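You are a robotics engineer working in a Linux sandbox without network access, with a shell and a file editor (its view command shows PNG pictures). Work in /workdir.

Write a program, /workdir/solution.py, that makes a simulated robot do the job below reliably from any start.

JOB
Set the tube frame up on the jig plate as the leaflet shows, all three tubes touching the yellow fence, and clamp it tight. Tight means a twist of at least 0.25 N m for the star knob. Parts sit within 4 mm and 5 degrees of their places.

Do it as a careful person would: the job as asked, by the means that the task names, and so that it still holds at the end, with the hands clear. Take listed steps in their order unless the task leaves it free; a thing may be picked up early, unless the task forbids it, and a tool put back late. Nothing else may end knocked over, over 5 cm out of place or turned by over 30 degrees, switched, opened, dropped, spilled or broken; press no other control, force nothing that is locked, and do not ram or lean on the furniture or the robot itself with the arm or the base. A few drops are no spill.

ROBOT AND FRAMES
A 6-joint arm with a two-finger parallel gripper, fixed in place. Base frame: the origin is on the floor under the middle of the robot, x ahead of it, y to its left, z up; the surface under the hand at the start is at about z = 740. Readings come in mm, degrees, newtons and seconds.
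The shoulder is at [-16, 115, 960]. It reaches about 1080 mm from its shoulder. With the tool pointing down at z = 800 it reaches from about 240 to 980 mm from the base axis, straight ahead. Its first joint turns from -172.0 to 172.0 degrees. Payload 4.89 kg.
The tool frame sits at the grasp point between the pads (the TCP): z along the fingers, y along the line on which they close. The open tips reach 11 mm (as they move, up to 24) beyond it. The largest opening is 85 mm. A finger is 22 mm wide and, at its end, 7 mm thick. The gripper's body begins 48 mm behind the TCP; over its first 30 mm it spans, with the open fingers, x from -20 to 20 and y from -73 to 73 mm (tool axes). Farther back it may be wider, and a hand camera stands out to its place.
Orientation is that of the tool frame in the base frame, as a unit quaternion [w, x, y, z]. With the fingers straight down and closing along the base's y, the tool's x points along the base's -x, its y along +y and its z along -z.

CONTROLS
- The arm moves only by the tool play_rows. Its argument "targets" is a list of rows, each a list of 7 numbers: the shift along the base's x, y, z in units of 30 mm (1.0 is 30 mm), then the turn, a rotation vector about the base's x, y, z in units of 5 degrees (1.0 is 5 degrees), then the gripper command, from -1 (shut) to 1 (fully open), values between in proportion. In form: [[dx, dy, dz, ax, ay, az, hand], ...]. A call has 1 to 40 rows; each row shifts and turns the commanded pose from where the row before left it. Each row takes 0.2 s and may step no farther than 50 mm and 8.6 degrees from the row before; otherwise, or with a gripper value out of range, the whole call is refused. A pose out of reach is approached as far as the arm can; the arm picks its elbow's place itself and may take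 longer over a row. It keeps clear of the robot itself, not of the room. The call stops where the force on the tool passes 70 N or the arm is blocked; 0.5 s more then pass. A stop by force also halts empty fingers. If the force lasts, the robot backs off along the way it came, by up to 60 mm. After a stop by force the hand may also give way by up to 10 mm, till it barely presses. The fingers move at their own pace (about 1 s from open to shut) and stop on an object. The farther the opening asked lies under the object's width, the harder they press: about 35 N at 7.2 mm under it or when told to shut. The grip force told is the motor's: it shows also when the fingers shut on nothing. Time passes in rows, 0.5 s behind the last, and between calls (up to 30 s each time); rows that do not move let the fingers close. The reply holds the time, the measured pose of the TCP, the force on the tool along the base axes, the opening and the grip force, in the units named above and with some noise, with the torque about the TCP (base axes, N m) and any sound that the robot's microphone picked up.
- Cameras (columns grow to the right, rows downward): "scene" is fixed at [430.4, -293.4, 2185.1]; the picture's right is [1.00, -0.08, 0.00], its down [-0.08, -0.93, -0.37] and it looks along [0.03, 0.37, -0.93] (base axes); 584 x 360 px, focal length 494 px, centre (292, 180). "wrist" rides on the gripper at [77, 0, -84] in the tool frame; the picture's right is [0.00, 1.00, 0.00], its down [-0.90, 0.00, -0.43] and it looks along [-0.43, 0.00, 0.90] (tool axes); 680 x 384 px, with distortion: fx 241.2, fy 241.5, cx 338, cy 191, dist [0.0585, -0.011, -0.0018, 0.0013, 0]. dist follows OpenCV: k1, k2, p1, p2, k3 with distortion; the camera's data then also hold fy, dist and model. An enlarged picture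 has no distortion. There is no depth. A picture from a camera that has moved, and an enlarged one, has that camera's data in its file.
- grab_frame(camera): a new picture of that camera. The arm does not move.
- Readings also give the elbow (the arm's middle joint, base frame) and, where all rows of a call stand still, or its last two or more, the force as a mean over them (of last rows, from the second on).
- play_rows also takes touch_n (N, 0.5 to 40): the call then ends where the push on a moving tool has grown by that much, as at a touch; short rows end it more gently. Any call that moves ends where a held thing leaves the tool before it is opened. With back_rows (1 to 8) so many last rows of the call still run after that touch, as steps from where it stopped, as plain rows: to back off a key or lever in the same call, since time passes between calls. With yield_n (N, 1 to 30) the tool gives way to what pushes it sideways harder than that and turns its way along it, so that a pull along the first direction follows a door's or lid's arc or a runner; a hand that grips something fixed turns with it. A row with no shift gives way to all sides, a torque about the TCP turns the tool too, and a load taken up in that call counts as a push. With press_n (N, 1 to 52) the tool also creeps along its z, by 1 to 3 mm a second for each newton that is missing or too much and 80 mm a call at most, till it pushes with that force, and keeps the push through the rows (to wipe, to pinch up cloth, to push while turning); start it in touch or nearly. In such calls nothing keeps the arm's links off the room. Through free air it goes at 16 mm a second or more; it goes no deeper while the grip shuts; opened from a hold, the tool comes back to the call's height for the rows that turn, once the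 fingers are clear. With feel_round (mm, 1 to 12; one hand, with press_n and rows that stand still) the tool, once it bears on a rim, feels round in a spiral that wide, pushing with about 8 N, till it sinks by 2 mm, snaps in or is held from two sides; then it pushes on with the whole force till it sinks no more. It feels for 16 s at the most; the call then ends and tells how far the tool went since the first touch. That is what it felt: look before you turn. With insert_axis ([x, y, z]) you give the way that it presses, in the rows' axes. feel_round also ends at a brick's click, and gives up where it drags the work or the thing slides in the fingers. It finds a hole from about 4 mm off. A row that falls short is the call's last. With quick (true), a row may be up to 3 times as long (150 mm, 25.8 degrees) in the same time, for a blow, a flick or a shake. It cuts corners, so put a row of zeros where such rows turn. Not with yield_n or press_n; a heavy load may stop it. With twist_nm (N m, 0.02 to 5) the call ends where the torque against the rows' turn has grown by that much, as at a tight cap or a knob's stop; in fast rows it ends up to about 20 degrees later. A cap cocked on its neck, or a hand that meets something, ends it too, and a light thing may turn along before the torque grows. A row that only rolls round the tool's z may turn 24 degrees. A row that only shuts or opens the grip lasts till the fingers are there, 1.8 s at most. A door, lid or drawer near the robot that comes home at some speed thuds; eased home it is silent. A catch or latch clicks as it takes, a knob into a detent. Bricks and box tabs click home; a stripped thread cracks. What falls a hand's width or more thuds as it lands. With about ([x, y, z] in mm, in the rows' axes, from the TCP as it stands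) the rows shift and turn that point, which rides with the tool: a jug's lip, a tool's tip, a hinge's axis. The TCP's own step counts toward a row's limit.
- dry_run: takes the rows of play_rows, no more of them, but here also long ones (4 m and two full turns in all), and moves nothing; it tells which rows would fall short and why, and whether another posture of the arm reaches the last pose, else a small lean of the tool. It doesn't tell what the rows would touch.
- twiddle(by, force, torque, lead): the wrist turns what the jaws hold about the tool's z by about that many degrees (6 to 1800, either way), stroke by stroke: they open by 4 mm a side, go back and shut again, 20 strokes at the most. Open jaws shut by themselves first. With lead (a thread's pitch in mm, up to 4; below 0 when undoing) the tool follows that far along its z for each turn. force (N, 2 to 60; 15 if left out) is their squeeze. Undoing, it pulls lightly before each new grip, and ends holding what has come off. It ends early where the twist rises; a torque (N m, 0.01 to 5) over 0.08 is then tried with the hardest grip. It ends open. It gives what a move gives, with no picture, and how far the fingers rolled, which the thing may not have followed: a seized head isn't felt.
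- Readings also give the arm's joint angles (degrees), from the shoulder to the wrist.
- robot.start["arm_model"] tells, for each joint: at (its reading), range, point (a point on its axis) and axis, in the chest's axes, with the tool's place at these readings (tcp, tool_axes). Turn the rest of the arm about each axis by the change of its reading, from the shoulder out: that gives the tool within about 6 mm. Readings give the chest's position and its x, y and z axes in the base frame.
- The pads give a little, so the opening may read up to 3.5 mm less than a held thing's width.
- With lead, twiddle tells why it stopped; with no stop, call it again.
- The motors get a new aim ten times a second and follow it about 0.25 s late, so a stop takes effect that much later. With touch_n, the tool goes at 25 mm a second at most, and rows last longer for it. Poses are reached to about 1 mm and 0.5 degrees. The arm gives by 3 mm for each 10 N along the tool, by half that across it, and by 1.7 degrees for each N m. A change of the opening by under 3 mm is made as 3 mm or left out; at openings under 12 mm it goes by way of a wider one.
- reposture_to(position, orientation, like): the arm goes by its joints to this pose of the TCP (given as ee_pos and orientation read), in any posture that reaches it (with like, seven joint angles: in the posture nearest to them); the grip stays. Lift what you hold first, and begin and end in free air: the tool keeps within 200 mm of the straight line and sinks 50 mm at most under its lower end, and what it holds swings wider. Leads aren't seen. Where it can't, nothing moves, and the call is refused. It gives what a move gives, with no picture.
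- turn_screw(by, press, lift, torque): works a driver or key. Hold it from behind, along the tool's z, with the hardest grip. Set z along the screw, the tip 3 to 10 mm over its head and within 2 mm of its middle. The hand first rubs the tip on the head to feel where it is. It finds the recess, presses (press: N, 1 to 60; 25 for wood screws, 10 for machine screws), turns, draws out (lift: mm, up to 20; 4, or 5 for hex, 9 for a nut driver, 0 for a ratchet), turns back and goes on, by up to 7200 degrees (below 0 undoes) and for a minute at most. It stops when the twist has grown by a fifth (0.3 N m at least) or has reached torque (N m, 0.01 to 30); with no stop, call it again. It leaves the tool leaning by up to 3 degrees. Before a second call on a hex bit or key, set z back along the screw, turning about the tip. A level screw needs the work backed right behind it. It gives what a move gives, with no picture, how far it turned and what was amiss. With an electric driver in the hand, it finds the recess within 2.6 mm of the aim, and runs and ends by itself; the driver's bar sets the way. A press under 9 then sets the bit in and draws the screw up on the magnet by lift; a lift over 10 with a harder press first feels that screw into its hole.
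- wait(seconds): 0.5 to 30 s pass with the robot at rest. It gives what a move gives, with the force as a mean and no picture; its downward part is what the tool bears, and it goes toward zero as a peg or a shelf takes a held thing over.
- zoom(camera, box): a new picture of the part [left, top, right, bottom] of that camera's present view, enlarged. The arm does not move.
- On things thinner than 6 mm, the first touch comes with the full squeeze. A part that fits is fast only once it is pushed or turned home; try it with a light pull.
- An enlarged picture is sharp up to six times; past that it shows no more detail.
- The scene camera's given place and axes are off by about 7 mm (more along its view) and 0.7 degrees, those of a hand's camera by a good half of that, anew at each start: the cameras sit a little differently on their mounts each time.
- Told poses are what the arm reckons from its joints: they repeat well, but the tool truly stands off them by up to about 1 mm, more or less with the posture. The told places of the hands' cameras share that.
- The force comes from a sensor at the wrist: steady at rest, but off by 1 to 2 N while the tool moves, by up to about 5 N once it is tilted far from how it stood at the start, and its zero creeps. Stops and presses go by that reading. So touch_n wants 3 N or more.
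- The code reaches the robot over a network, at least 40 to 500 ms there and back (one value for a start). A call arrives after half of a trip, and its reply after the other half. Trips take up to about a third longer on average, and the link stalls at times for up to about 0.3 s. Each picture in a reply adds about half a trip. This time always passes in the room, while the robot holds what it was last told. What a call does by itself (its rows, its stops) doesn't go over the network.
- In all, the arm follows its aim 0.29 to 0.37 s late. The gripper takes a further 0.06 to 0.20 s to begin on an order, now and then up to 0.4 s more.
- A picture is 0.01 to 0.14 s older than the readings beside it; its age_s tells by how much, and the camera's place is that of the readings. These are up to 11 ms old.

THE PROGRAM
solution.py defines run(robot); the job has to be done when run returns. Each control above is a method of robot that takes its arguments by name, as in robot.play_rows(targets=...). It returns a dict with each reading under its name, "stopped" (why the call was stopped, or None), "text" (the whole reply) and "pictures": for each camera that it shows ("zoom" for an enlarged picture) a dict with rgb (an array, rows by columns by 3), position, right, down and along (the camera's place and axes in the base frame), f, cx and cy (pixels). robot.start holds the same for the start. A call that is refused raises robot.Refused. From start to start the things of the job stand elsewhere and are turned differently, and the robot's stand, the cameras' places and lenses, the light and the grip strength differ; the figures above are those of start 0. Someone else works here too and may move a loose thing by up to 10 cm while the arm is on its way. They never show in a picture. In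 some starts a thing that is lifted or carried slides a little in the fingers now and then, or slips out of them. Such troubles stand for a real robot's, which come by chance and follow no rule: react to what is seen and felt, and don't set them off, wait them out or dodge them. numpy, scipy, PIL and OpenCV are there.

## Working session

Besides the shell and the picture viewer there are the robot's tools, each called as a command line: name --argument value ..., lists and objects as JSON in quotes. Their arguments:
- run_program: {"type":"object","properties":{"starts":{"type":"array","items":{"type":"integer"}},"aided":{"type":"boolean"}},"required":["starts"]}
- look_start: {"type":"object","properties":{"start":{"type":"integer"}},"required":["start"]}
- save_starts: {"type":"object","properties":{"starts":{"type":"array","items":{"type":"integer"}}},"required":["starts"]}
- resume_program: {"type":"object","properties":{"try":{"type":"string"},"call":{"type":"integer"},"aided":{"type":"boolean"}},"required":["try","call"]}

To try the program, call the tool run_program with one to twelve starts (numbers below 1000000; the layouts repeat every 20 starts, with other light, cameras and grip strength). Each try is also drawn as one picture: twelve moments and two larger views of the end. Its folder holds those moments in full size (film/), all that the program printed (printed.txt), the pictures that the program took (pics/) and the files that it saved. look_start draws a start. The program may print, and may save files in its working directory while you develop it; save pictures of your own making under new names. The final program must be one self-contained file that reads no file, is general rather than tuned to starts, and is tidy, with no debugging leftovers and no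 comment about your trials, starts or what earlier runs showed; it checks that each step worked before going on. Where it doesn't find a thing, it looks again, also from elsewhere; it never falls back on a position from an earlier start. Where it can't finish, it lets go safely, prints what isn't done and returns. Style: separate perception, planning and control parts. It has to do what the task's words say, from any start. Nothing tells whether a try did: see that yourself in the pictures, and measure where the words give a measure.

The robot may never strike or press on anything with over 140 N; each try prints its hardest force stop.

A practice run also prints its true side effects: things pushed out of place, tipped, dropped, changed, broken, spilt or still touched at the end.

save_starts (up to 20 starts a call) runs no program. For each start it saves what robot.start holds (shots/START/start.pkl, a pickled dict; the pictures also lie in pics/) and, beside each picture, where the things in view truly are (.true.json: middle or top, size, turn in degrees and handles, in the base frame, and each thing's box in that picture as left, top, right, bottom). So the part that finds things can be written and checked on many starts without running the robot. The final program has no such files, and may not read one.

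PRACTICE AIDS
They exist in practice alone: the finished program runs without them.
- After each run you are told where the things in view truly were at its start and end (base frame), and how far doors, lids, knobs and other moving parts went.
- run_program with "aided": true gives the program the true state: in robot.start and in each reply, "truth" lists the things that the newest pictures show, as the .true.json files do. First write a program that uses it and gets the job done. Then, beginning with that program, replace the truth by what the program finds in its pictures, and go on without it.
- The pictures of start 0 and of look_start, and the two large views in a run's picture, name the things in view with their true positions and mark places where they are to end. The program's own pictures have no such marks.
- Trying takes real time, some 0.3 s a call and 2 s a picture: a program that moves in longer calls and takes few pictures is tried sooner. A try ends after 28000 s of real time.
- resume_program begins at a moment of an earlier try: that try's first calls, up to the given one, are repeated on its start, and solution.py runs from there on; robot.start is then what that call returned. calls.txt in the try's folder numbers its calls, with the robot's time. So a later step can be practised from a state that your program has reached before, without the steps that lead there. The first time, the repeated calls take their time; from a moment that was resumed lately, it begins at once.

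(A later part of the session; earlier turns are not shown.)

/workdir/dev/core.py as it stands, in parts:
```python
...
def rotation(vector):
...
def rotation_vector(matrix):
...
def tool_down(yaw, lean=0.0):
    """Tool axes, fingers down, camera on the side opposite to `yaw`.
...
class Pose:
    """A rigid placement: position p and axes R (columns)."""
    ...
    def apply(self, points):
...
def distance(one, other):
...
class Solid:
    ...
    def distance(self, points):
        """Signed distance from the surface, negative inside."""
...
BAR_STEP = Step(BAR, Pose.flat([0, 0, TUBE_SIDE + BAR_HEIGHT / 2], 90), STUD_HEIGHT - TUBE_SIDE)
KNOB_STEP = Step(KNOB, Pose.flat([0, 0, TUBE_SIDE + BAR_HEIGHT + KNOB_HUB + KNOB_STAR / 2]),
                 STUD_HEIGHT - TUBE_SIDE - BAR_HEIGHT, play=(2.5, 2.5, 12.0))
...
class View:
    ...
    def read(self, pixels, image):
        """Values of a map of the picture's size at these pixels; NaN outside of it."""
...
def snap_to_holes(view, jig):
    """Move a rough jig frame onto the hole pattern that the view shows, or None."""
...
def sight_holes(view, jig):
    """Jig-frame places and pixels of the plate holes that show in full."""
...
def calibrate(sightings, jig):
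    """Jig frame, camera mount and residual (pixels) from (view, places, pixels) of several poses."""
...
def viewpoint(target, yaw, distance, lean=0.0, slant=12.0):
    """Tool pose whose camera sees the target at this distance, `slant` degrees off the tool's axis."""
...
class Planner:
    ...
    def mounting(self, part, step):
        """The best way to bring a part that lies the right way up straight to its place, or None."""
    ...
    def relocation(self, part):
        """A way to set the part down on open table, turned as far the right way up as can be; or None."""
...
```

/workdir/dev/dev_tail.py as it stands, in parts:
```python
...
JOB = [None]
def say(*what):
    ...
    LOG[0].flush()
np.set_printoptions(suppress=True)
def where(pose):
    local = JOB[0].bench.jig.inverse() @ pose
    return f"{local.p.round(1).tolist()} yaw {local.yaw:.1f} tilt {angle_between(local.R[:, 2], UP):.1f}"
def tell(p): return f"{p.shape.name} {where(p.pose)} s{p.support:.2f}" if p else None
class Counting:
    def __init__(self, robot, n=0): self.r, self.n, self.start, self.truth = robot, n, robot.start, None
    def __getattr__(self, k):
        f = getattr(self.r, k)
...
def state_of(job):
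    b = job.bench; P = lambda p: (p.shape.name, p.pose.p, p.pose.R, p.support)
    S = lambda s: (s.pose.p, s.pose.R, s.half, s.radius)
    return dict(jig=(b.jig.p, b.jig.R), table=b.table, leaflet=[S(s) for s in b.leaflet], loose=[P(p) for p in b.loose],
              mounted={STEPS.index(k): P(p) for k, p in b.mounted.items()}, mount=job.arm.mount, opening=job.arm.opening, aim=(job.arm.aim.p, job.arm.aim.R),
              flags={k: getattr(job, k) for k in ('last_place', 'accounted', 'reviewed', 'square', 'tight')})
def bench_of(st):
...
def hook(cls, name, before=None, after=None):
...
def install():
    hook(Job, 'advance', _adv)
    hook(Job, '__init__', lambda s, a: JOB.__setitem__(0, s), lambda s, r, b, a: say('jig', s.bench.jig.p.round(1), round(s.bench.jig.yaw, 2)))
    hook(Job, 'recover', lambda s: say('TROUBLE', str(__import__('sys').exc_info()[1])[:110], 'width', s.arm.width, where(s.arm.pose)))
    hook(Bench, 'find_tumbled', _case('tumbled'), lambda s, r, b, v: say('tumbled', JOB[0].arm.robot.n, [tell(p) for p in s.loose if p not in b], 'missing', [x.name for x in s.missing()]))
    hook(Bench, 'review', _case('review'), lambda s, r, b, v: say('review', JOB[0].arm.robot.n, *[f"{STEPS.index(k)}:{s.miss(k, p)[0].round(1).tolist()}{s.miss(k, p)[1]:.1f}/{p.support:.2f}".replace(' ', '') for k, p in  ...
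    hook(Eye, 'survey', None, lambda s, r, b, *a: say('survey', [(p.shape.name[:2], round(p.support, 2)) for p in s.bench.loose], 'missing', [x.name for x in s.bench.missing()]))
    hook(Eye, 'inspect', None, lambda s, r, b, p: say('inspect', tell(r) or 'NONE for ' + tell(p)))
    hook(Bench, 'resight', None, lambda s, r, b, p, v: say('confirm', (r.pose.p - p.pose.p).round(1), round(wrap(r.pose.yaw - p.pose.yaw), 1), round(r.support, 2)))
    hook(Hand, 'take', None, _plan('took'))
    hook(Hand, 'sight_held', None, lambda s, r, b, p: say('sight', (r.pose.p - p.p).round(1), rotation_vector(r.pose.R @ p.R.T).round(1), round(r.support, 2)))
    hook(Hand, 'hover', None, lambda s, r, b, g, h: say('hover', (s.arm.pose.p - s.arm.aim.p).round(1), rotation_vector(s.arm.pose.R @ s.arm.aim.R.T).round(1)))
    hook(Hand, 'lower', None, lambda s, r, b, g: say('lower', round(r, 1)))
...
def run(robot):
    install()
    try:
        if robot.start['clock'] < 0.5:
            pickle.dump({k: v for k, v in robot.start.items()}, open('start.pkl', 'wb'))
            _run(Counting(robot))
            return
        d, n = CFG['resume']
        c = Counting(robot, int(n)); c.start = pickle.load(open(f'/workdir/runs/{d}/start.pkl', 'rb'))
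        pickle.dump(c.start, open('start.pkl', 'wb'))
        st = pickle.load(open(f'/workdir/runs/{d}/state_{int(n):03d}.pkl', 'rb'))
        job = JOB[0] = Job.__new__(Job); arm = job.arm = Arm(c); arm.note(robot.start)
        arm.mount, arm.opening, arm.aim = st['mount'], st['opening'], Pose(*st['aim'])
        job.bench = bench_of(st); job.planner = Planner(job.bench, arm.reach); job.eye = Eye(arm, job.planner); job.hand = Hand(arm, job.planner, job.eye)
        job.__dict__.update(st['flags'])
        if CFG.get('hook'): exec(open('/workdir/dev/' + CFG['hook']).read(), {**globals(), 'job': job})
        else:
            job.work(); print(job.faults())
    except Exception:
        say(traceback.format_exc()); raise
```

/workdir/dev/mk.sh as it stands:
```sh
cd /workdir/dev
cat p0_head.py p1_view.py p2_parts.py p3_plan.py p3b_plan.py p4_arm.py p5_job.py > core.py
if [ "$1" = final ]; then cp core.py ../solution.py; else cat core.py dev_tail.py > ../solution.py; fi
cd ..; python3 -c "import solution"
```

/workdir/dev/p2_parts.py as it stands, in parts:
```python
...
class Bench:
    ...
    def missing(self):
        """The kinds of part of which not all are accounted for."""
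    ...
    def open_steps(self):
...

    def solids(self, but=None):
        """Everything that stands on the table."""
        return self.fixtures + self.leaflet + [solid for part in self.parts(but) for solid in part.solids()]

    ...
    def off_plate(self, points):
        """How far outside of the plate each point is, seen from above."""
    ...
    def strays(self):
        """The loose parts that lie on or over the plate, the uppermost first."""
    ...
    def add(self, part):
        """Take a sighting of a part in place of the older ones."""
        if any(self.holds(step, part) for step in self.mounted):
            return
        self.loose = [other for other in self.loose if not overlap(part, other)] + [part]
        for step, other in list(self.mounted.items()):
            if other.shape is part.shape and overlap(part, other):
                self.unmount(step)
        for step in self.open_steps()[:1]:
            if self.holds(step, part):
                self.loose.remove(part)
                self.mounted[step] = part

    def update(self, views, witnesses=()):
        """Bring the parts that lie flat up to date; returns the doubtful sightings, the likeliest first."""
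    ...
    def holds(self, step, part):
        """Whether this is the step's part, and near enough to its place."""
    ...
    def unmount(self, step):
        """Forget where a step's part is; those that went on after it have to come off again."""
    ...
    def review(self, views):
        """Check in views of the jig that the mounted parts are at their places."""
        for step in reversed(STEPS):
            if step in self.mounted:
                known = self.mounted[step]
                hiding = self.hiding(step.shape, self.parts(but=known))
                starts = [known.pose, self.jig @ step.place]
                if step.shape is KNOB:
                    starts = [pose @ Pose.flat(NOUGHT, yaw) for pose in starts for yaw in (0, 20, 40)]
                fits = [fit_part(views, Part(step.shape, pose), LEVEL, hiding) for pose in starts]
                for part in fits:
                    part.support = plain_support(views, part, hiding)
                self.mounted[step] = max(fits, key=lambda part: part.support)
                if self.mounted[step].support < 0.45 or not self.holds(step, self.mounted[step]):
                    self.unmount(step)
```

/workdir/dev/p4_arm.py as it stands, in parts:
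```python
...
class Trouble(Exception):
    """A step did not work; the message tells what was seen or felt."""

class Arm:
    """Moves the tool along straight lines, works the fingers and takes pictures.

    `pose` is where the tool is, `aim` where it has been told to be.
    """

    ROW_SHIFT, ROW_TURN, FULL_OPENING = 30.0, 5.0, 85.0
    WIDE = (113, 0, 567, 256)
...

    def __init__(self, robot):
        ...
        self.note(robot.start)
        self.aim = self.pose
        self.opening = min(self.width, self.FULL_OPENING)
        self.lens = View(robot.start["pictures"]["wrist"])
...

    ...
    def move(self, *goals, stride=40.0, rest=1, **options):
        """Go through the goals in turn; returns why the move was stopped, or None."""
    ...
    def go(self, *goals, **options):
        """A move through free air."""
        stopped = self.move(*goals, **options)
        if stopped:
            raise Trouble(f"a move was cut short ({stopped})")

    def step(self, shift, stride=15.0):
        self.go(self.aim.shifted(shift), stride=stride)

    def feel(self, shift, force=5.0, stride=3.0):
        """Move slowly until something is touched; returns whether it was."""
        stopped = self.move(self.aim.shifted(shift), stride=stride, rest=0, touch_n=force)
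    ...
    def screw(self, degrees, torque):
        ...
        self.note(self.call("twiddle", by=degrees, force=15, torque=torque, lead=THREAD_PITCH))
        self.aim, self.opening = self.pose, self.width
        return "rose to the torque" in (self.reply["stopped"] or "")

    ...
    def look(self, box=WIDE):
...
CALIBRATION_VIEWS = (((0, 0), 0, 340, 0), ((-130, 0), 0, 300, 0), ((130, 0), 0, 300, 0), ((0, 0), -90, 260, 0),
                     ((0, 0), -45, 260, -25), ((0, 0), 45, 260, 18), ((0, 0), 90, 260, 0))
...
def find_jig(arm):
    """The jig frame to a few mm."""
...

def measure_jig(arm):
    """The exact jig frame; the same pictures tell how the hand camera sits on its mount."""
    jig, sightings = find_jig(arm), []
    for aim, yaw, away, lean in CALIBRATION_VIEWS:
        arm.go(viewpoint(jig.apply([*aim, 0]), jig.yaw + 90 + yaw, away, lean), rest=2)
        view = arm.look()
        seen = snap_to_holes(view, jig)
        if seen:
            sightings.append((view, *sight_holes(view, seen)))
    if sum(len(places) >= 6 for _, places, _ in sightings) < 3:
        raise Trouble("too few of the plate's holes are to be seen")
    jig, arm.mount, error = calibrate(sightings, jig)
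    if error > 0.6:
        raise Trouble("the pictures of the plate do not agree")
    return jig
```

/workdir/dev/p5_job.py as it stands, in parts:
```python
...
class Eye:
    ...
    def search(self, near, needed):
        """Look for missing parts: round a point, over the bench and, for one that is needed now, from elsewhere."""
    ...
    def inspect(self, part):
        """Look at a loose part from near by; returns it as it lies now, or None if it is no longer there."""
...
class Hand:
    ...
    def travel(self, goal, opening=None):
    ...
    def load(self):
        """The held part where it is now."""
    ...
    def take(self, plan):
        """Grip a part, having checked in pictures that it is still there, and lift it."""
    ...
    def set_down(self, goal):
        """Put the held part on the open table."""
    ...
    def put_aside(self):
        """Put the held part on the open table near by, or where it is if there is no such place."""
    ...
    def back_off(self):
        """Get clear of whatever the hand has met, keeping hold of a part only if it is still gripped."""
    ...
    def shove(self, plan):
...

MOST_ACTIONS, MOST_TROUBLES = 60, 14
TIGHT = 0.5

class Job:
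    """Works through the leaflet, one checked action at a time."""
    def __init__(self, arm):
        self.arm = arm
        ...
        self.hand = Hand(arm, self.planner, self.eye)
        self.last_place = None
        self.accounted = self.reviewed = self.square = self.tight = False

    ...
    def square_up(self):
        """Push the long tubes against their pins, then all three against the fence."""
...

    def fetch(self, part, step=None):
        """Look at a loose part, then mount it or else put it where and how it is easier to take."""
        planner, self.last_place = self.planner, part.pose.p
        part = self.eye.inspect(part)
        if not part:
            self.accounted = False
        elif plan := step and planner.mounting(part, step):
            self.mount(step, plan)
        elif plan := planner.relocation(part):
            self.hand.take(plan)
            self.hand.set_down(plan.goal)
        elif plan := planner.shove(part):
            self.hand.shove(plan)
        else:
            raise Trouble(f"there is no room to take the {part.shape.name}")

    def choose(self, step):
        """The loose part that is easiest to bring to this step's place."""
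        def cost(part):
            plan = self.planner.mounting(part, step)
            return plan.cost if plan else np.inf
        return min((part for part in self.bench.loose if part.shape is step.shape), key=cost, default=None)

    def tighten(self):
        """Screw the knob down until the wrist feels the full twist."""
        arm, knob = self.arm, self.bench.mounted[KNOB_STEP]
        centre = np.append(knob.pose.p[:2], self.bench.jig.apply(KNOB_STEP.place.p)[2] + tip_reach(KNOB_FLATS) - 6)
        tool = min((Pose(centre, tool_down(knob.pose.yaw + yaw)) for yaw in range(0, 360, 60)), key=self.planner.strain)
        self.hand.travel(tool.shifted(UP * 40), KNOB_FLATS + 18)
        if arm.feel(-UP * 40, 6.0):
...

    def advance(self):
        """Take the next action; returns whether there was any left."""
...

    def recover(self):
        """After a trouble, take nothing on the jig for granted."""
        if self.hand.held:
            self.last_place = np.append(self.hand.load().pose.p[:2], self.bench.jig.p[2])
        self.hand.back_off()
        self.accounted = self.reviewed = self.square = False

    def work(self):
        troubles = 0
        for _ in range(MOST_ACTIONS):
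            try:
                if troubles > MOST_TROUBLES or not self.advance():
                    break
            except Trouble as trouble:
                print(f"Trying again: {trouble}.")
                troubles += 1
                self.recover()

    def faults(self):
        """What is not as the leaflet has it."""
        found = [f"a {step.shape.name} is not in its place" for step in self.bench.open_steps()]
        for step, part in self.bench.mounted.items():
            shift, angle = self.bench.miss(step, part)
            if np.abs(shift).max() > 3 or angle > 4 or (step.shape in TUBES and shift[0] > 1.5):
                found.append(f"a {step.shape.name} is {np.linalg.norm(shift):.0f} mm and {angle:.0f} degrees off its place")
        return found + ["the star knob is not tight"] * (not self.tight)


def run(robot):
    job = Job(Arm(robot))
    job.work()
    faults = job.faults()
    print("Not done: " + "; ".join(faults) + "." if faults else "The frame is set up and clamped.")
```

View /workdir/v.png

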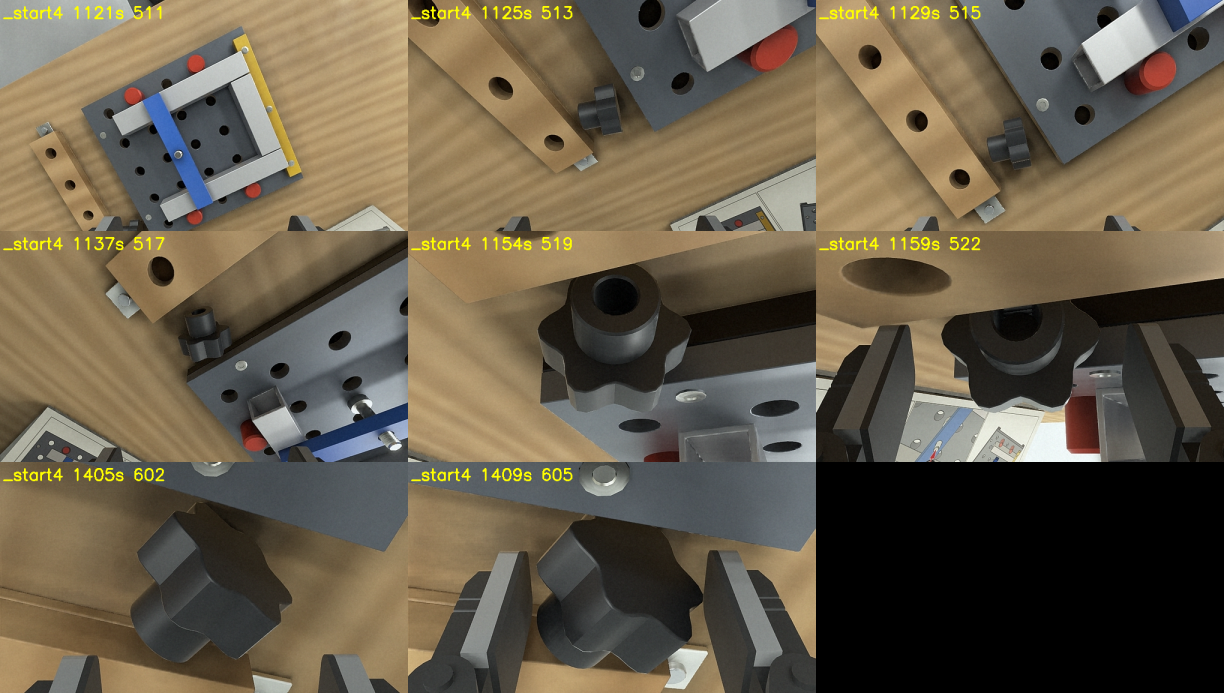

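```bash
cd /workdir/dev && rm -rf old2 && mkdir old2 && cp p*.py dev_tail.py old2/ && python3 - <<'E'
import re
def sub(f, a, b, n=1):
    s=open(f).read(); assert s.count(a)>=1, (f,a); open(f,'w').write(s.replace(a,b) if n==0 else s.replace(a,b,n))
# ---- aim tracking
sub('p4_arm.py','''    `pose` is where the tool is, `aim` where it has been told to be.
''','''    `pose` is where the tool is, `aim` where it has been told to be.  A stop leaves the aim uncertain;
    it is then learnt again as the mean over the `fixes` at the ends of free moves.
''')
sub('p4_arm.py','''        self.aim = self.pose
        self.opening = min''','''        self.aim, self.fixes = self.pose, 1
        self.opening = min''')
sub('p4_arm.py','''                self.aim = self.pose
            if self.reply["stopped"]:''','''                self.aim, self.fixes = self.pose, 0
            if self.reply["stopped"]:''')
sub('p4_arm.py','''        """A move through free air."""
        stopped = self.move(*goals, **options)
        if stopped:
            raise Trouble(f"a move was cut short ({stopped})")
''','''        """A move through free air."""
        far = distance(self.aim, goals[-1]) > 5
        stopped = self.move(*goals, **options)
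        if stopped:
            raise Trouble(f"a move was cut short ({stopped})")
        if far:
            self.fixes = min(self.fixes + 1, 6)
            self.aim = Pose(self.aim.p + (self.pose.p - self.aim.p) / self.fixes,
                            rotation(rotation_vector(self.pose.R @ self.aim.R.T) / self.fixes) @ self.aim.R)
''')
sub('p4_arm.py','''        self.aim, self.opening = self.pose, self.width
''','''        self.aim, self.fixes, self.opening = self.pose, 0, self.width
''')
sub('p4_arm.py','''class Arm:
''','''class Impasse(Trouble):
    """A trouble that is likely to stay: no way to go on was found."""


class Arm:
''')
sub('p4_arm.py','''def measure_jig(arm):
    """The exact jig frame; the same pictures tell how the hand camera sits on its mount."""
    jig, sightings = find_jig(arm), []
    for aim, yaw, away, lean in CALIBRATION_VIEWS:
        arm.go(viewpoint(jig.apply([*aim, 0]), jig.yaw + 90 + yaw, away, lean), rest=2)
        view = arm.look()
        seen = snap_to_holes(view, jig)
        if seen:
            sightings.append((view, *sight_holes(view, seen)))
    if sum(len(places) >= 6 for _, places, _ in sightings) < 3:
        raise Trouble("too few of the plate's holes are to be seen")
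    jig, arm.mount, error = calibrate(sightings, jig)
    if error > 0.6:
        raise Trouble("the pictures of the plate do not agree")
    return jig
''','''def measure_jig(arm):
    """The exact jig frame; the same pictures tell how the hand camera sits on its mount."""
    rough = find_jig(arm)
    for nearer in (0, 30):
        sightings = []
        for aim, yaw, away, lean in CALIBRATION_VIEWS:
            arm.go(viewpoint(rough.apply([*aim, 0]), rough.yaw + 90 + yaw, away - nearer, lean), rest=2)
            view = arm.look()
            seen = snap_to_holes(view, rough)
            if seen:
                sightings.append((view, *sight_holes(view, seen)))
        if sum(len(places) >= 6 for _, places, _ in sightings) >= 3:
            jig, mount, error = calibrate(sightings, rough)
            if error < 0.6:
                arm.mount = mount
                return jig
    raise Trouble("the plate's holes do not show well enough to measure the jig")
''')
# ---- bench
sub('p2_parts.py','''    def solids(self, but=None):
        """Everything that stands on the table."""''','''    def due_steps(self):
        """The steps that may come next: like parts go on in any order."""
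        steps = self.open_steps()
        return [step for step in steps if step.shape is steps[0].shape]

    def solids(self, but=None):
        """Everything that stands on the table."""''')
sub('p2_parts.py','''        for step in self.open_steps()[:1]:
            if self.holds''','''        for step in self.due_steps():
            if self.holds''')
sub('p2_parts.py','''        """Check in views of the jig that the mounted parts are at their places."""''','''        """Check in views of the jig that the mounted parts are at their places; under the knob, they stay."""''')
sub('p2_parts.py','''                if self.mounted[step].support < 0.45 or not self.holds(step, self.mounted[step]):
                    self.unmount(step)''','''                astray = self.mounted[step].support < 0.45 or not self.holds(step, self.mounted[step])
                if astray and (step is KNOB_STEP or KNOB_STEP not in self.mounted):
                    self.unmount(step)''')
s=open('p5_job.py').read()
a=s.index('    def fetch(self, part, step=None):'); b=s.index('    def tighten(self):')
s=s[:a]+'''    def fetch(self, part, step=None):
        """Look at a loose part, then mount it or else put it where and how it is easier to take."""
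        planner, self.last_place = self.planner, part.pose.p
        part = self.sought = self.eye.inspect(part)
        if not part:
            self.accounted = False
        elif plan := step and planner.mounting(part, step):
            self.mount(step, plan)
        elif plan := planner.relocation(part):
            self.hand.take(plan)
            self.hand.set_down(plan.goal)
        elif plan := planner.shove(part):
            self.hand.shove(plan)
        else:
            raise Impasse(f"there is no room to take the {part.shape.name}")
        self.sought = None

    def choose(self, steps):
        """Of the loose parts for these steps, the one that is easiest to mount, and its step."""
        def cost(choice):
            plan = self.planner.mounting(*choice)
            return plan.cost if plan else np.inf

        choices = [(part, step) for part in self.bench.loose for step in steps if part.shape is step.shape]
        if not choices:
            raise Impasse(f"no {steps[0].shape.name} is to be seen")
        return min(choices, key=cost)

'''+s[b:]
a=s.index('    def advance(self):'); b=s.index('    def faults(self):')
s=s[:a]+'''    def recover(self):
        """Get clear after a trouble, and take nothing that the hand was near for granted."""
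        if self.hand.held:
            self.last_place = np.append(self.hand.load().pose.p[:2], self.bench.jig.p[2])
        if self.sought in self.bench.loose:
            self.bench.loose.remove(self.sought)
        self.troubled = self.accounted = False
        if self.bench.off_plate(self.arm.pose.p) < 160:
            self.reviewed = self.square = False
        self.hand.back_off()

    def advance(self):
        """Take the next action; returns whether there was any left."""
        bench, steps = self.bench, self.bench.due_steps()
        if self.troubled:
            self.recover()
        elif self.hand.held:
            self.hand.put_aside()
        elif not self.accounted:
            self.eye.search(self.last_place, steps and steps[0].shape)
            self.accounted = True
        elif bench.strays():
            self.reviewed = self.square = False
            self.fetch(bench.strays()[0])
        elif bench.mounted and not self.reviewed:
            self.eye.review()
            self.reviewed, self.last_place = True, bench.jig.p
            self.accounted = not bench.missing()
        elif steps in ([BAR_STEP], [KNOB_STEP]) and not self.square:
            self.square_up()
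            self.reviewed = False
        elif steps:
            self.fetch(*self.choose(steps))
        elif not self.tight:
            self.tighten()
            self.reviewed = False
        else:
            return False
        return True

    def work(self):
        """Go on until the job is done, or until many actions in a row have not brought it further."""
        most_mounted, patience = 0, PATIENCE
        while patience > 0:
            try:
                if not self.advance():
                    return
            except Trouble as trouble:
                print(f"Trouble: {trouble}.")
                self.troubled = True
                patience -= PATIENCE // 3 if isinstance(trouble, Impasse) else 0
            patience -= 1
            if len(self.bench.mounted) > most_mounted:
                most_mounted, patience = len(self.bench.mounted), PATIENCE

    def finish(self):
        """Put down whatever is still held and take the hand clear of the jig."""
        hand, jig = self.hand, self.bench.jig
        rest = Pose(jig.apply([0, -120, 230]), tool_down(jig.yaw + 90))
        for needed, action in ((lambda: self.troubled, self.recover), (lambda: hand.held, hand.put_aside),
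                               (lambda: hand.held, hand.set_down_here), (lambda: not hand.held, lambda: hand.travel(rest))):
            try:
                if needed():
                    action()
            except Trouble as trouble:
                print(f"Trouble: {trouble}.")

'''+s[b:]
s=s.replace('MOST_ACTIONS, MOST_TROUBLES = 60, 14\n','PATIENCE = 45\n')
s=s.replace('''        self.last_place = None
        self.accounted = self.reviewed''','''        self.last_place = self.sought = None
        self.troubled = self.accounted = self.reviewed''')
a=s.index('def run(robot):')
s=s[:a]+'''def run(robot):
    try:
        job = Job(Arm(robot))
    except Trouble as trouble:
        print(f"Not done: nothing is set up, since {trouble}.")
        return
    job.work()
    job.finish()
    faults = job.faults()
    print("Not done: " + "; ".join(faults) + "." if faults else "The frame is set up and clamped.")
'''
open('p5_job.py','w').write(s)
# ---- dev tail
sub('dev_tail.py',"for k in ('last_place', 'accounted', 'reviewed', 'square', 'tight')})","for k in ('last_place', 'accounted', 'reviewed', 'square', 'tight', 'troubled')})")
sub('dev_tail.py',"""    hook(Job, 'recover', lambda s: say('TROUBLE', str(__import__('sys').exc_info()[1])[:110], 'width', s.arm.width, where(s.arm.pose)))
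""","")
sub('dev_tail.py',"np.set_printoptions(suppress=True)\n","""np.set_printoptions(suppress=True)
_print = print
def print(text):
    if str(text).startswith('Trouble') and hasattr(JOB[0], 'hand'):
        j = JOB[0]
        say('TROUBLE', text[9:].replace('a move was cut short (stopped ', '')[:70], '|', j.hand.held.shape.name if j.hand.held else '-', 'width', j.arm.width, where(j.arm.pose))
    else: say('PRINT', text); _print(text)
""")
sub('dev_tail.py',"job.__dict__.update(st['flags'])","job.sought = None; job.troubled = False; job.__dict__.update(st['flags'])")
sub('dev_tail.py',"job.work(); print(job.faults())","job.work(); job.finish(); print(job.faults())")
E
echo '{}' > cfg.json; sh mk.sh && echo ok
```

```text
ok
```

run_program --starts '[40,41,42,43,44,45,46,47,48,49,50,51]'

```text
start 40: the program ran to its end; ended at 707 s after 292 calls; force stops 0; side effects: none; picture: runs/021_start40/film.png
truly, at the start (base frame, mm): stop pin middle [685.0, 338.0, 759.0], turned 86.0 degrees; stop pin middle [890.0, 190.0, 759.0], turned -139.0 degrees; stop pin middle [531.0, 5.0, 759.0], turned 137.0 degrees; stop pin middle [727.0, 54.0, 759.0], turned -31.0 degrees; long square tube middle [278.0, 616.0, 755.0], turned 35.0 degrees; long square tube middle [356.0, 430.0, 755.0], turned 33.0 degrees; short square tube middle [504.0, 452.0, 755.0], turned 48.0 degrees; clamp bar middle [805.0, -52.0, 747.0], turned 118.0 degrees; star knob middle [630.0, -73.0, 755.0], turned -168.0 degrees
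truly, at the end (base frame, mm): stop pin middle [637.0, 290.0, 769.0], turned 75.0 degrees; stop pin middle [566.0, 361.0, 769.0], turned -118.0 degrees; stop pin middle [424.0, 219.0, 769.0], turned 169.0 degrees; stop pin middle [495.0, 148.0, 769.0], turned -24.0 degrees; long square tube middle [573.0, 315.0, 779.0], turned -45.0 degrees; long square tube middle [470.0, 211.0, 779.0], turned -45.0 degrees; short square tube middle [462.0, 324.0, 779.0], turned 45.0 degrees; clamp bar middle [548.0, 237.0, 801.0], turned 135.0 degrees; star knob middle [548.0, 237.0, 823.0], turned -147.0 degrees
The frame is set up and clamped.

start 41: the program ran to its end; ended at 963 s after 351 calls; force stops 0; side effects: none; picture: runs/021_start41/film.png
truly, at the start (base frame, mm): stop pin middle [669.0, 222.0, 765.0], turned -60.0 degrees; stop pin middle [854.0, 108.0, 759.0], turned -13.0 degrees; stop pin middle [837.0, 339.0, 759.0], turned -119.0 degrees; stop pin middle [787.0, 113.0, 759.0], turned 22.0 degrees; long square tube middle [452.0, 618.0, 755.0], turned -134.0 degrees; long square tube middle [421.0, 690.0, 755.0], turned 52.0 degrees; short square tube middle [256.0, 707.0, 755.0], turned -140.0 degrees; clamp bar middle [756.0, 400.0, 747.0], turned 137.0 degrees; star knob middle [719.0, 166.0, 755.0], turned -8.0 degrees
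truly, at the end (base frame, mm): stop pin middle [637.0, 573.0, 769.0], turned -38.0 degrees; stop pin middle [566.0, 360.0, 769.0], turned 96.0 degrees; stop pin middle [495.0, 431.0, 769.0], turned -38.0 degrees; stop pin middle [707.0, 503.0, 769.0], turned 55.0 degrees; long square tube middle [644.0, 527.0, 779.0], turned 135.0 degrees; long square tube middle [541.0, 424.0, 779.0], turned -45.0 degrees; short square tube middle [533.0, 536.0, 779.0], turned -135.0 degrees; clamp bar middle [618.0, 449.0, 801.0], turned 135.0 degrees; star knob middle [619.0, 449.0, 823.0], turned -67.0 degrees
The frame is set up and clamped.

start 42: the program ran to its end; ended at 754 s after 281 calls; force stops 0; side effects: none; picture: runs/021_start42/film.png
truly, at the start (base frame, mm): stop pin middle [546.0, 34.0, 759.0], turned 150.0 degrees; stop pin middle [364.0, 210.0, 759.0], turned 179.0 degrees; stop pin middle [918.0, -52.0, 759.0], turned 96.0 degrees; stop pin middle [773.0, -13.0, 759.0], turned -114.0 degrees; long square tube middle [303.0, 348.0, 755.0], turned 53.0 degrees; long square tube middle [360.0, 515.0, 755.0], turned -47.0 degrees; short square tube middle [223.0, 437.0, 755.0], turned 52.0 degrees; clamp bar middle [895.0, 159.0, 747.0], turned 69.0 degrees; star knob middle [756.0, 69.0, 755.0], turned -59.0 degrees
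truly, at the end (base frame, mm): stop pin middle [495.0, 148.0, 769.0], turned 165.0 degrees; stop pin middle [566.0, 361.0, 769.0], turned 178.0 degrees; stop pin middle [636.0, 291.0, 769.0], turned 124.0 degrees; stop pin middle [424.0, 219.0, 769.0], turned -94.0 degrees; long square tube middle [470.0, 212.0, 779.0], turned -45.0 degrees; long square tube middle [573.0, 315.0, 779.0], turned 135.0 degrees; short square tube middle [462.0, 324.0, 779.0], turned 45.0 degrees; clamp bar middle [548.0, 237.0, 801.0], turned 135.0 degrees; star knob middle [548.0, 237.0, 823.0], turned -88.0 degrees
The frame is set up and clamped.

start 43: the program ran to its end; ended at 753 s after 302 calls; force stops 0; side effects: none; picture: runs/021_start43/film.png
truly, at the start (base frame, mm): stop pin middle [293.0, 322.0, 759.0], turned 38.0 degrees; stop pin middle [634.0, 427.0, 759.0], turned -96.0 degrees; stop pin middle [673.0, 54.0, 759.0], turned 53.0 degrees; stop pin middle [527.0, 565.0, 759.0], turned -87.0 degrees; long square tube middle [107.0, 614.0, 755.0], turned -148.0 degrees; long square tube middle [308.0, 600.0, 755.0], turned -124.0 degrees; short square tube middle [263.0, 776.0, 755.0], turned 118.0 degrees; clamp bar middle [622.0, 125.0, 747.0], turned 121.0 degrees; star knob middle [381.0, 271.0, 755.0], turned -43.0 degrees
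truly, at the end (base frame, mm): stop pin middle [531.0, 467.0, 769.0], turned 30.0 degrees; stop pin middle [460.0, 538.0, 769.0], turned -75.0 degrees; stop pin middle [318.0, 396.0, 769.0], turned 113.0 degrees; stop pin middle [389.0, 325.0, 769.0], turned -90.0 degrees; long square tube middle [467.0, 491.0, 779.0], turned 135.0 degrees; long square tube middle [364.0, 388.0, 779.0], turned 135.0 degrees; short square tube middle [356.0, 500.0, 779.0], turned 45.0 degrees; clamp bar middle [442.0, 413.0, 801.0], turned 135.0 degrees; star knob middle [442.0, 414.0, 823.0], turned -75.0 degrees
The frame is set up and clamped.

start 44: the program ran to its end; ended at 854 s after 322 calls; force stops 0; side effects: none; picture: runs/021_start44/film.png
truly, at the start (base frame, mm): stop pin middle [457.0, 257.0, 759.0], turned -179.0 degrees; stop pin middle [946.0, 184.0, 759.0], turned -42.0 degrees; stop pin middle [744.0, 422.0, 759.0], turned 162.0 degrees; stop pin middle [936.0, 23.0, 759.0], turned -32.0 degrees; long square tube middle [424.0, 622.0, 755.0], turned 47.0 degrees; long square tube middle [465.0, 570.0, 755.0], turned -128.0 degrees; short square tube middle [312.0, 667.0, 755.0], turned -86.0 degrees; clamp bar middle [821.0, 139.0, 747.0], turned -35.0 degrees; star knob middle [910.0, 305.0, 755.0], turned 20.0 degrees
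truly, at the end (base frame, mm): stop pin middle [637.0, 432.0, 769.0], turned 179.0 degrees; stop pin middle [707.0, 361.0, 769.0], turned -25.0 degrees; stop pin middle [565.0, 219.0, 769.0], turned -123.0 degrees; stop pin middle [494.0, 290.0, 769.0], turned -12.0 degrees; long square tube middle [541.0, 282.0, 779.0], turned -45.0 degrees; long square tube middle [644.0, 385.0, 779.0], turned 135.0 degrees; short square tube middle [532.0, 394.0, 779.0], turned -135.0 degrees; clamp bar middle [619.0, 308.0, 801.0], turned -45.0 degrees; star knob middle [619.0, 308.0, 823.0], turned -26.0 degrees
The frame is set up and clamped.

start 45: the program ran to its end; ended at 799 s after 302 calls; force stops 0; side effects: none; picture: runs/021_start45/film.png
truly, at the start (base frame, mm): stop pin middle [784.0, 177.0, 752.0], turned -134.0 degrees; stop pin middle [632.0, 200.0, 759.0], turned 76.0 degrees; stop pin middle [880.0, 426.0, 759.0], turned 143.0 degrees; stop pin middle [904.0, 71.0, 759.0], turned 81.0 degrees; long square tube middle [549.0, 613.0, 755.0], turned -137.0 degrees; long square tube middle [378.0, 602.0, 755.0], turned 59.0 degrees; short square tube middle [492.0, 753.0, 755.0], turned -28.0 degrees; clamp bar middle [878.0, 284.0, 747.0], turned -51.0 degrees; star knob middle [818.0, 100.0, 755.0], turned -134.0 degrees
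truly, at the end (base frame, mm): stop pin middle [743.0, 467.0, 769.0], turned 37.0 degrees; stop pin middle [672.0, 538.0, 769.0], turned 92.0 degrees; stop pin middle [600.0, 325.0, 769.0], turned 143.0 degrees; stop pin middle [530.0, 396.0, 769.0], turned 115.0 degrees; long square tube middle [576.0, 388.0, 779.0], turned 135.0 degrees; long square tube middle [679.0, 491.0, 779.0], turned -45.0 degrees; short square tube middle [568.0, 500.0, 779.0], turned 45.0 degrees; clamp bar middle [655.0, 414.0, 801.0], turned -44.0 degrees; star knob middle [654.0, 414.0, 823.0], turned -132.0 degrees
The frame is set up and clamped.

start 46: the program ran to its end; ended at 824 s after 298 calls; force stops 0; side effects: none; picture: runs/021_start46/film.png
truly, at the start (base frame, mm): stop pin middle [718.0, 130.0, 759.0], turned -69.0 degrees; stop pin middle [764.0, 512.0, 759.0], turned 70.0 degrees; stop pin middle [846.0, 383.0, 759.0], turned 180.0 degrees; stop pin middle [910.0, 409.0, 759.0], turned -108.0 degrees; long square tube middle [608.0, 598.0, 755.0], turned -170.0 degrees; long square tube middle [408.0, 677.0, 755.0], turned -43.0 degrees; short square tube middle [310.0, 543.0, 755.0], turned 112.0 degrees; clamp bar middle [859.0, 145.0, 747.0], turned -141.0 degrees; star knob middle [922.0, 295.0, 755.0], turned 149.0 degrees
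truly, at the end (base frame, mm): stop pin middle [495.0, 361.0, 769.0], turned -18.0 degrees; stop pin middle [566.0, 289.0, 769.0], turned 62.0 degrees; stop pin middle [636.0, 503.0, 769.0], turned -171.0 degrees; stop pin middle [708.0, 431.0, 769.0], turned -91.0 degrees; long square tube middle [644.0, 456.0, 779.0], turned 135.0 degrees; long square tube middle [541.0, 353.0, 779.0], turned 135.0 degrees; short square tube middle [533.0, 465.0, 779.0], turned 45.0 degrees; clamp bar middle [619.0, 378.0, 801.0], turned -45.0 degrees; star knob middle [619.0, 378.0, 823.0], turned 110.0 degrees
The frame is set up and clamped.

start 47: the program ran to its end; ended at 937 s after 363 calls; force stops 0; side effects: none; picture: runs/021_start47/film.png
truly, at the start (base frame, mm): stop pin middle [715.0, 488.0, 759.0], turned 31.0 degrees; stop pin middle [747.0, 355.0, 752.0], turned -134.0 degrees; stop pin middle [689.0, 294.0, 759.0], turned 68.0 degrees; stop pin middle [811.0, 405.0, 759.0], turned 71.0 degrees; long square tube middle [357.0, 644.0, 755.0], turned 50.0 degrees; long square tube middle [213.0, 723.0, 755.0], turned -78.0 degrees; short square tube middle [304.0, 853.0, 755.0], turned 38.0 degrees; clamp bar middle [738.0, 582.0, 747.0], turned 33.0 degrees; star knob middle [878.0, 247.0, 755.0], turned -115.0 degrees
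truly, at the end (base frame, mm): stop pin middle [566.0, 644.0, 769.0], turned 124.0 degrees; stop pin middle [424.0, 502.0, 769.0], turned -56.0 degrees; stop pin middle [494.0, 431.0, 769.0], turned 86.0 degrees; stop pin middle [637.0, 573.0, 769.0], turned 161.0 degrees; long square tube middle [470.0, 494.0, 779.0], turned -45.0 degrees; long square tube middle [573.0, 598.0, 779.0], turned 135.0 degrees; short square tube middle [462.0, 606.0, 779.0], turned 45.0 degrees; clamp bar middle [548.0, 519.0, 801.0], turned 135.0 degrees; star knob middle [548.0, 520.0, 823.0], turned -133.0 degrees
The frame is set up and clamped.

start 48: the program ran to its end; ended at 892 s after 342 calls; force stops 0; side effects: none; picture: runs/021_start48/film.png
truly, at the start (base frame, mm): stop pin middle [684.0, 150.0, 759.0], turned 121.0 degrees; stop pin middle [591.0, 215.0, 759.0], turned 19.0 degrees; stop pin middle [406.0, 213.0, 759.0], turned -35.0 degrees; stop pin middle [699.0, 324.0, 753.0], turned 28.0 degrees; long square tube middle [448.0, 579.0, 755.0], turned 28.0 degrees; long square tube middle [322.0, 576.0, 755.0], turned 41.0 degrees; short square tube middle [303.0, 737.0, 755.0], turned 141.0 degrees; clamp bar middle [834.0, 154.0, 747.0], turned 56.0 degrees; star knob middle [710.0, 44.0, 755.0], turned -28.0 degrees; leaflet middle [738.0, 600.0, 873.0], turned -46.0 degrees
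truly, at the end (base frame, mm): stop pin middle [531.0, 467.0, 769.0], turned -98.0 degrees; stop pin middle [388.0, 325.0, 769.0], turned 85.0 degrees; stop pin middle [459.0, 255.0, 769.0], turned -34.0 degrees; stop pin middle [601.0, 397.0, 769.0], turned 175.0 degrees; long square tube middle [538.0, 421.0, 779.0], turned -45.0 degrees; long square tube middle [435.0, 318.0, 779.0], turned -45.0 degrees; short square tube middle [427.0, 430.0, 779.0], turned 45.0 degrees; clamp bar middle [513.0, 343.0, 801.0], turned 135.0 degrees; star knob middle [513.0, 343.0, 823.0], turned -12.0 degrees
The frame is set up and clamped.

start 49: the program ran to its end; ended at 740 s after 294 calls; force stops 0; side effects: none; picture: runs/021_start49/film.png
truly, at the start (base frame, mm): stop pin middle [553.0, 580.0, 759.0], turned -110.0 degrees; stop pin middle [409.0, 297.0, 759.0], turned 126.0 degrees; stop pin middle [466.0, 232.0, 759.0], turned -7.0 degrees; stop pin middle [511.0, 309.0, 759.0], turned -164.0 degrees; long square tube middle [401.0, 632.0, 755.0], turned 50.0 degrees; long square tube middle [224.0, 569.0, 755.0], turned 56.0 degrees; short square tube middle [246.0, 772.0, 755.0], turned 105.0 degrees; clamp bar middle [673.0, 184.0, 747.0], turned 164.0 degrees; star knob middle [808.0, 389.0, 755.0], turned -88.0 degrees
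truly, at the end (base frame, mm): stop pin middle [566.0, 502.0, 769.0], turned -127.0 degrees; stop pin middle [424.0, 360.0, 769.0], turned 132.0 degrees; stop pin middle [495.0, 573.0, 769.0], turned 29.0 degrees; stop pin middle [354.0, 431.0, 769.0], turned -131.0 degrees; long square tube middle [503.0, 527.0, 779.0], turned -45.0 degrees; long square tube middle [400.0, 424.0, 779.0], turned -45.0 degrees; short square tube middle [392.0, 536.0, 779.0], turned 45.0 degrees; clamp bar middle [478.0, 449.0, 801.0], turned 135.0 degrees; star knob middle [477.0, 449.0, 823.0], turned -139.0 degrees
The frame is set up and clamped.

start 50: the program ran to its end; ended at 727 s after 303 calls; force stops 0; side effects: none; picture: runs/021_start50/film.png
truly, at the start (base frame, mm): stop pin middle [623.0, 334.0, 759.0], turned -171.0 degrees; stop pin middle [785.0, 329.0, 759.0], turned -55.0 degrees; stop pin middle [829.0, 101.0, 759.0], turned -25.0 degrees; stop pin middle [695.0, 507.0, 759.0], turned -6.0 degrees; long square tube middle [346.0, 535.0, 755.0], turned 45.0 degrees; long square tube middle [396.0, 664.0, 755.0], turned -133.0 degrees; short square tube middle [245.0, 791.0, 755.0], turned 9.0 degrees; clamp bar middle [748.0, 195.0, 747.0], turned 111.0 degrees; star knob middle [570.0, 192.0, 755.0], turned -72.0 degrees
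truly, at the end (base frame, mm): stop pin middle [566.0, 573.0, 769.0], turned -86.0 degrees; stop pin middle [637.0, 502.0, 769.0], turned -26.0 degrees; stop pin middle [495.0, 360.0, 769.0], turned -2.0 degrees; stop pin middle [424.0, 431.0, 769.0], turned -26.0 degrees; long square tube middle [470.0, 424.0, 779.0], turned -45.0 degrees; long square tube middle [573.0, 527.0, 779.0], turned 135.0 degrees; short square tube middle [462.0, 535.0, 779.0], turned 45.0 degrees; clamp bar middle [547.0, 449.0, 801.0], turned 135.0 degrees; star knob middle [548.0, 449.0, 823.0], turned -69.0 degrees
The frame is set up and clamped.

start 51: the program ran to its end; ended at 738 s after 288 calls; force stops 0; side effects: none; picture: runs/021_start51/film.png
truly, at the start (base frame, mm): stop pin middle [568.0, 60.0, 759.0], turned -114.0 degrees; stop pin middle [495.0, 168.0, 759.0], turned 16.0 degrees; stop pin middle [543.0, 239.0, 759.0], turned 94.0 degrees; stop pin middle [769.0, 438.0, 759.0], turned -92.0 degrees; long square tube middle [276.0, 499.0, 755.0], turned 20.0 degrees; long square tube middle [222.0, 757.0, 755.0], turned 44.0 degrees; short square tube middle [241.0, 626.0, 755.0], turned 52.0 degrees; clamp bar middle [815.0, 233.0, 747.0], turned 67.0 degrees; star knob middle [651.0, 47.0, 755.0], turned -124.0 degrees
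truly, at the end (base frame, mm): stop pin middle [566.0, 432.0, 769.0], turned -69.0 degrees; stop pin middle [353.0, 361.0, 769.0], turned 33.0 degrees; stop pin middle [424.0, 290.0, 769.0], turned 153.0 degrees; stop pin middle [495.0, 502.0, 769.0], turned -35.0 degrees; long square tube middle [503.0, 456.0, 779.0], turned -45.0 degrees; long square tube middle [399.0, 353.0, 779.0], turned -45.0 degrees; short square tube middle [392.0, 465.0, 779.0], turned 45.0 degrees; clamp bar middle [477.0, 379.0, 801.0], turned 135.0 degrees; star knob middle [477.0, 378.0, 823.0], turned -160.0 degrees; leaflet middle [608.0, 655.0, 873.0], turned -45.0 degrees
The frame is set up and clamped.
```

```bash
cd /workdir/runs && cat > /workdir/dev/sumr.sh <<'E'
# sumr.sh RUN : troubles and last review of each try
for d in /workdir/runs/$1_start*; do echo "--- $(basename $d) $(grep -c '^.*feel_round' $d/log.txt) feel_round; $(grep -E 'PRINT' $d/log.txt | cut -c1-150)"; grep -E "TROUBLE|INJECTED|NONE|shove|Traceback" $d/log.txt | sed 's/the held thing left the tool.*|\( [a-z ]*width\)/slip\1/; s/ yaw.*//' | cut -c1-150 | head -${2:-12}; done
E
sh /workdir/dev/sumr.sh 021; for d in 021_start*; do grep review $d/log.txt | grep -v == | tail -1 | sed 's/.* 4:/4:/' | cut -c1-200; done; cat 021_start*/log.txt | grep hover | awk '{print}' | sed 's/.*hover \[//; s/\].*//' | python3 -c "
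import sys, numpy as np
a=np.array([[float(x) for x in l.split()] for l in sys.stdin]); print(len(a), a.std(0), np.abs(a).max(0))"
```

```text
--- 021_start40 2 feel_round; [707] PRINT The frame is set up and clamped.
--- 021_start41 2 feel_round; [963] PRINT The frame is set up and clamped.
[149] inspect NONE for stop pin [407.5, -74.0, 2.0]
[621] shove [25. 26.  0.]
--- 021_start42 1 feel_round; [754] PRINT The frame is set up and clamped.
--- 021_start43 2 feel_round; [753] PRINT The frame is set up and clamped.
--- 021_start44 0 feel_round; [854] PRINT The frame is set up and clamped.
[78] TROUBLE the stop pin is not where it should be. | - width 40.8 [7.8, 169.4, 56.8]
--- 021_start45 2 feel_round; [799] PRINT The frame is set up and clamped.
--- 021_start46 1 feel_round; [824] PRINT The frame is set up and clamped.
--- 021_start47 1 feel_round; [937] PRINT The frame is set up and clamped.
[92] TROUBLE in row 8: slip stop pin width 0.0 [193.2, 42.0, 62.9]
[159] TROUBLE the stop pin is not where it should be. | - width 41.6 [142.0, 95.2, 56.8]
[521] TROUBLE in row 4: slip short tube width 0.0 [-408.4, 63.2, 54.6]
--- 021_start48 2 feel_round; [892] PRINT The frame is set up and clamped.
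[83] TROUBLE the stop pin is not where it should be. | - width 41.2 [257.6, -15.4, 56.3]
--- 021_start49 0 feel_round; [740] PRINT The frame is set up and clamped.
--- 021_start50 1 feel_round; [727] PRINT The frame is set up and clamped.
--- 021_start51 4 feel_round; [738] PRINT The frame is set up and clamped.
4:[0.2,0.1,0.1]0.0/0.94 6:[0.1,-0.2,-0.8]0.1/0.99 7:[0.1,0.4,-0.8]0.3/0.91 8:[0.2,-0.0,0.2]0.0/0.92
4:[0.1,0.5,-0.1]0.0/0.95 6:[-0.3,0.3,-1.3]0.0/0.98 7:[-0.3,0.3,-0.4]0.1/0.88 8:[0.3,0.4,-0.4]0.6/0.90
4:[0.2,-0.3,0.1]0.1/0.91 6:[0.2,-1.0,-0.3]0.0/0.95 7:[0.5,1.1,-1.4]0.1/0.85 8:[0.3,-0.1,0.0]0.0/0.89
4:[0.0,0.5,-0.4]0.1/0.94 6:[-0.4,0.2,-1.2]0.0/0.97 7:[0.6,0.1,-0.5]0.1/0.90 8:[0.3,0.1,-0.1]0.1/0.84
4:[0.3,-0.2,-0.3]0.1/0.93 6:[0.1,-0.8,-0.5]0.0/0.98 7:[0.3,0.6,-0.9]0.3/0.93 8:[0.2,-0.0,0.2]0.0/0.88
4:[0.4,0.2,-0.1]0.0/0.91 6:[0.0,-0.4,-1.2]0.0/0.99 7:[1.4,1.5,-1.1]0.6/0.87 8:[0.6,0.6,-0.9]0.0/0.90
4:[-0.0,0.3,0.4]0.1/0.95 6:[-0.2,0.2,-0.7]0.0/0.99 7:[0.2,0.7,-0.1]0.2/0.92 8:[0.0,0.4,0.1]0.0/0.89
4:[0.3,0.4,0.1]0.3/0.95 6:[0.2,-0.5,-0.2]0.0/0.99 7:[0.5,-0.6,0.2]0.1/0.79 8:[0.2,0.2,0.0]0.0/0.90
4:[0.1,0.4,-0.4]0.0/0.94 6:[-0.5,0.8,-2.1]0.0/0.98 7:[0.5,-0.1,-0.5]0.5/0.93 8:[0.2,0.2,-0.1]0.0/0.88
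4:[0.1,0.3,-0.3]0.0/0.94 6:[-0.2,0.1,-1.2]0.0/0.96 7:[0.8,1.0,-0.5]0.1/0.91 8:[0.4,0.0,-0.3]0.0/0.88
4:[0.3,0.5,-0.3]0.0/0.93 6:[0.0,-0.3,-0.6]0.0/0.97 7:[-0.2,0.0,-0.3]0.2/0.90 8:[0.5,0.5,-0.6]0.0/0.91
4:[0.2,0.1,0.5]0.2/0.91 6:[0.0,-0.3,-0.0]0.0/0.96 7:[-0.3,1.2,0.4]0.0/0.83 8:[-0.0,-0.1,0.0]0.8/0.90
108 [0.46685035 0.46397205 0.30444101] [1.2 1.2 0.8]
```

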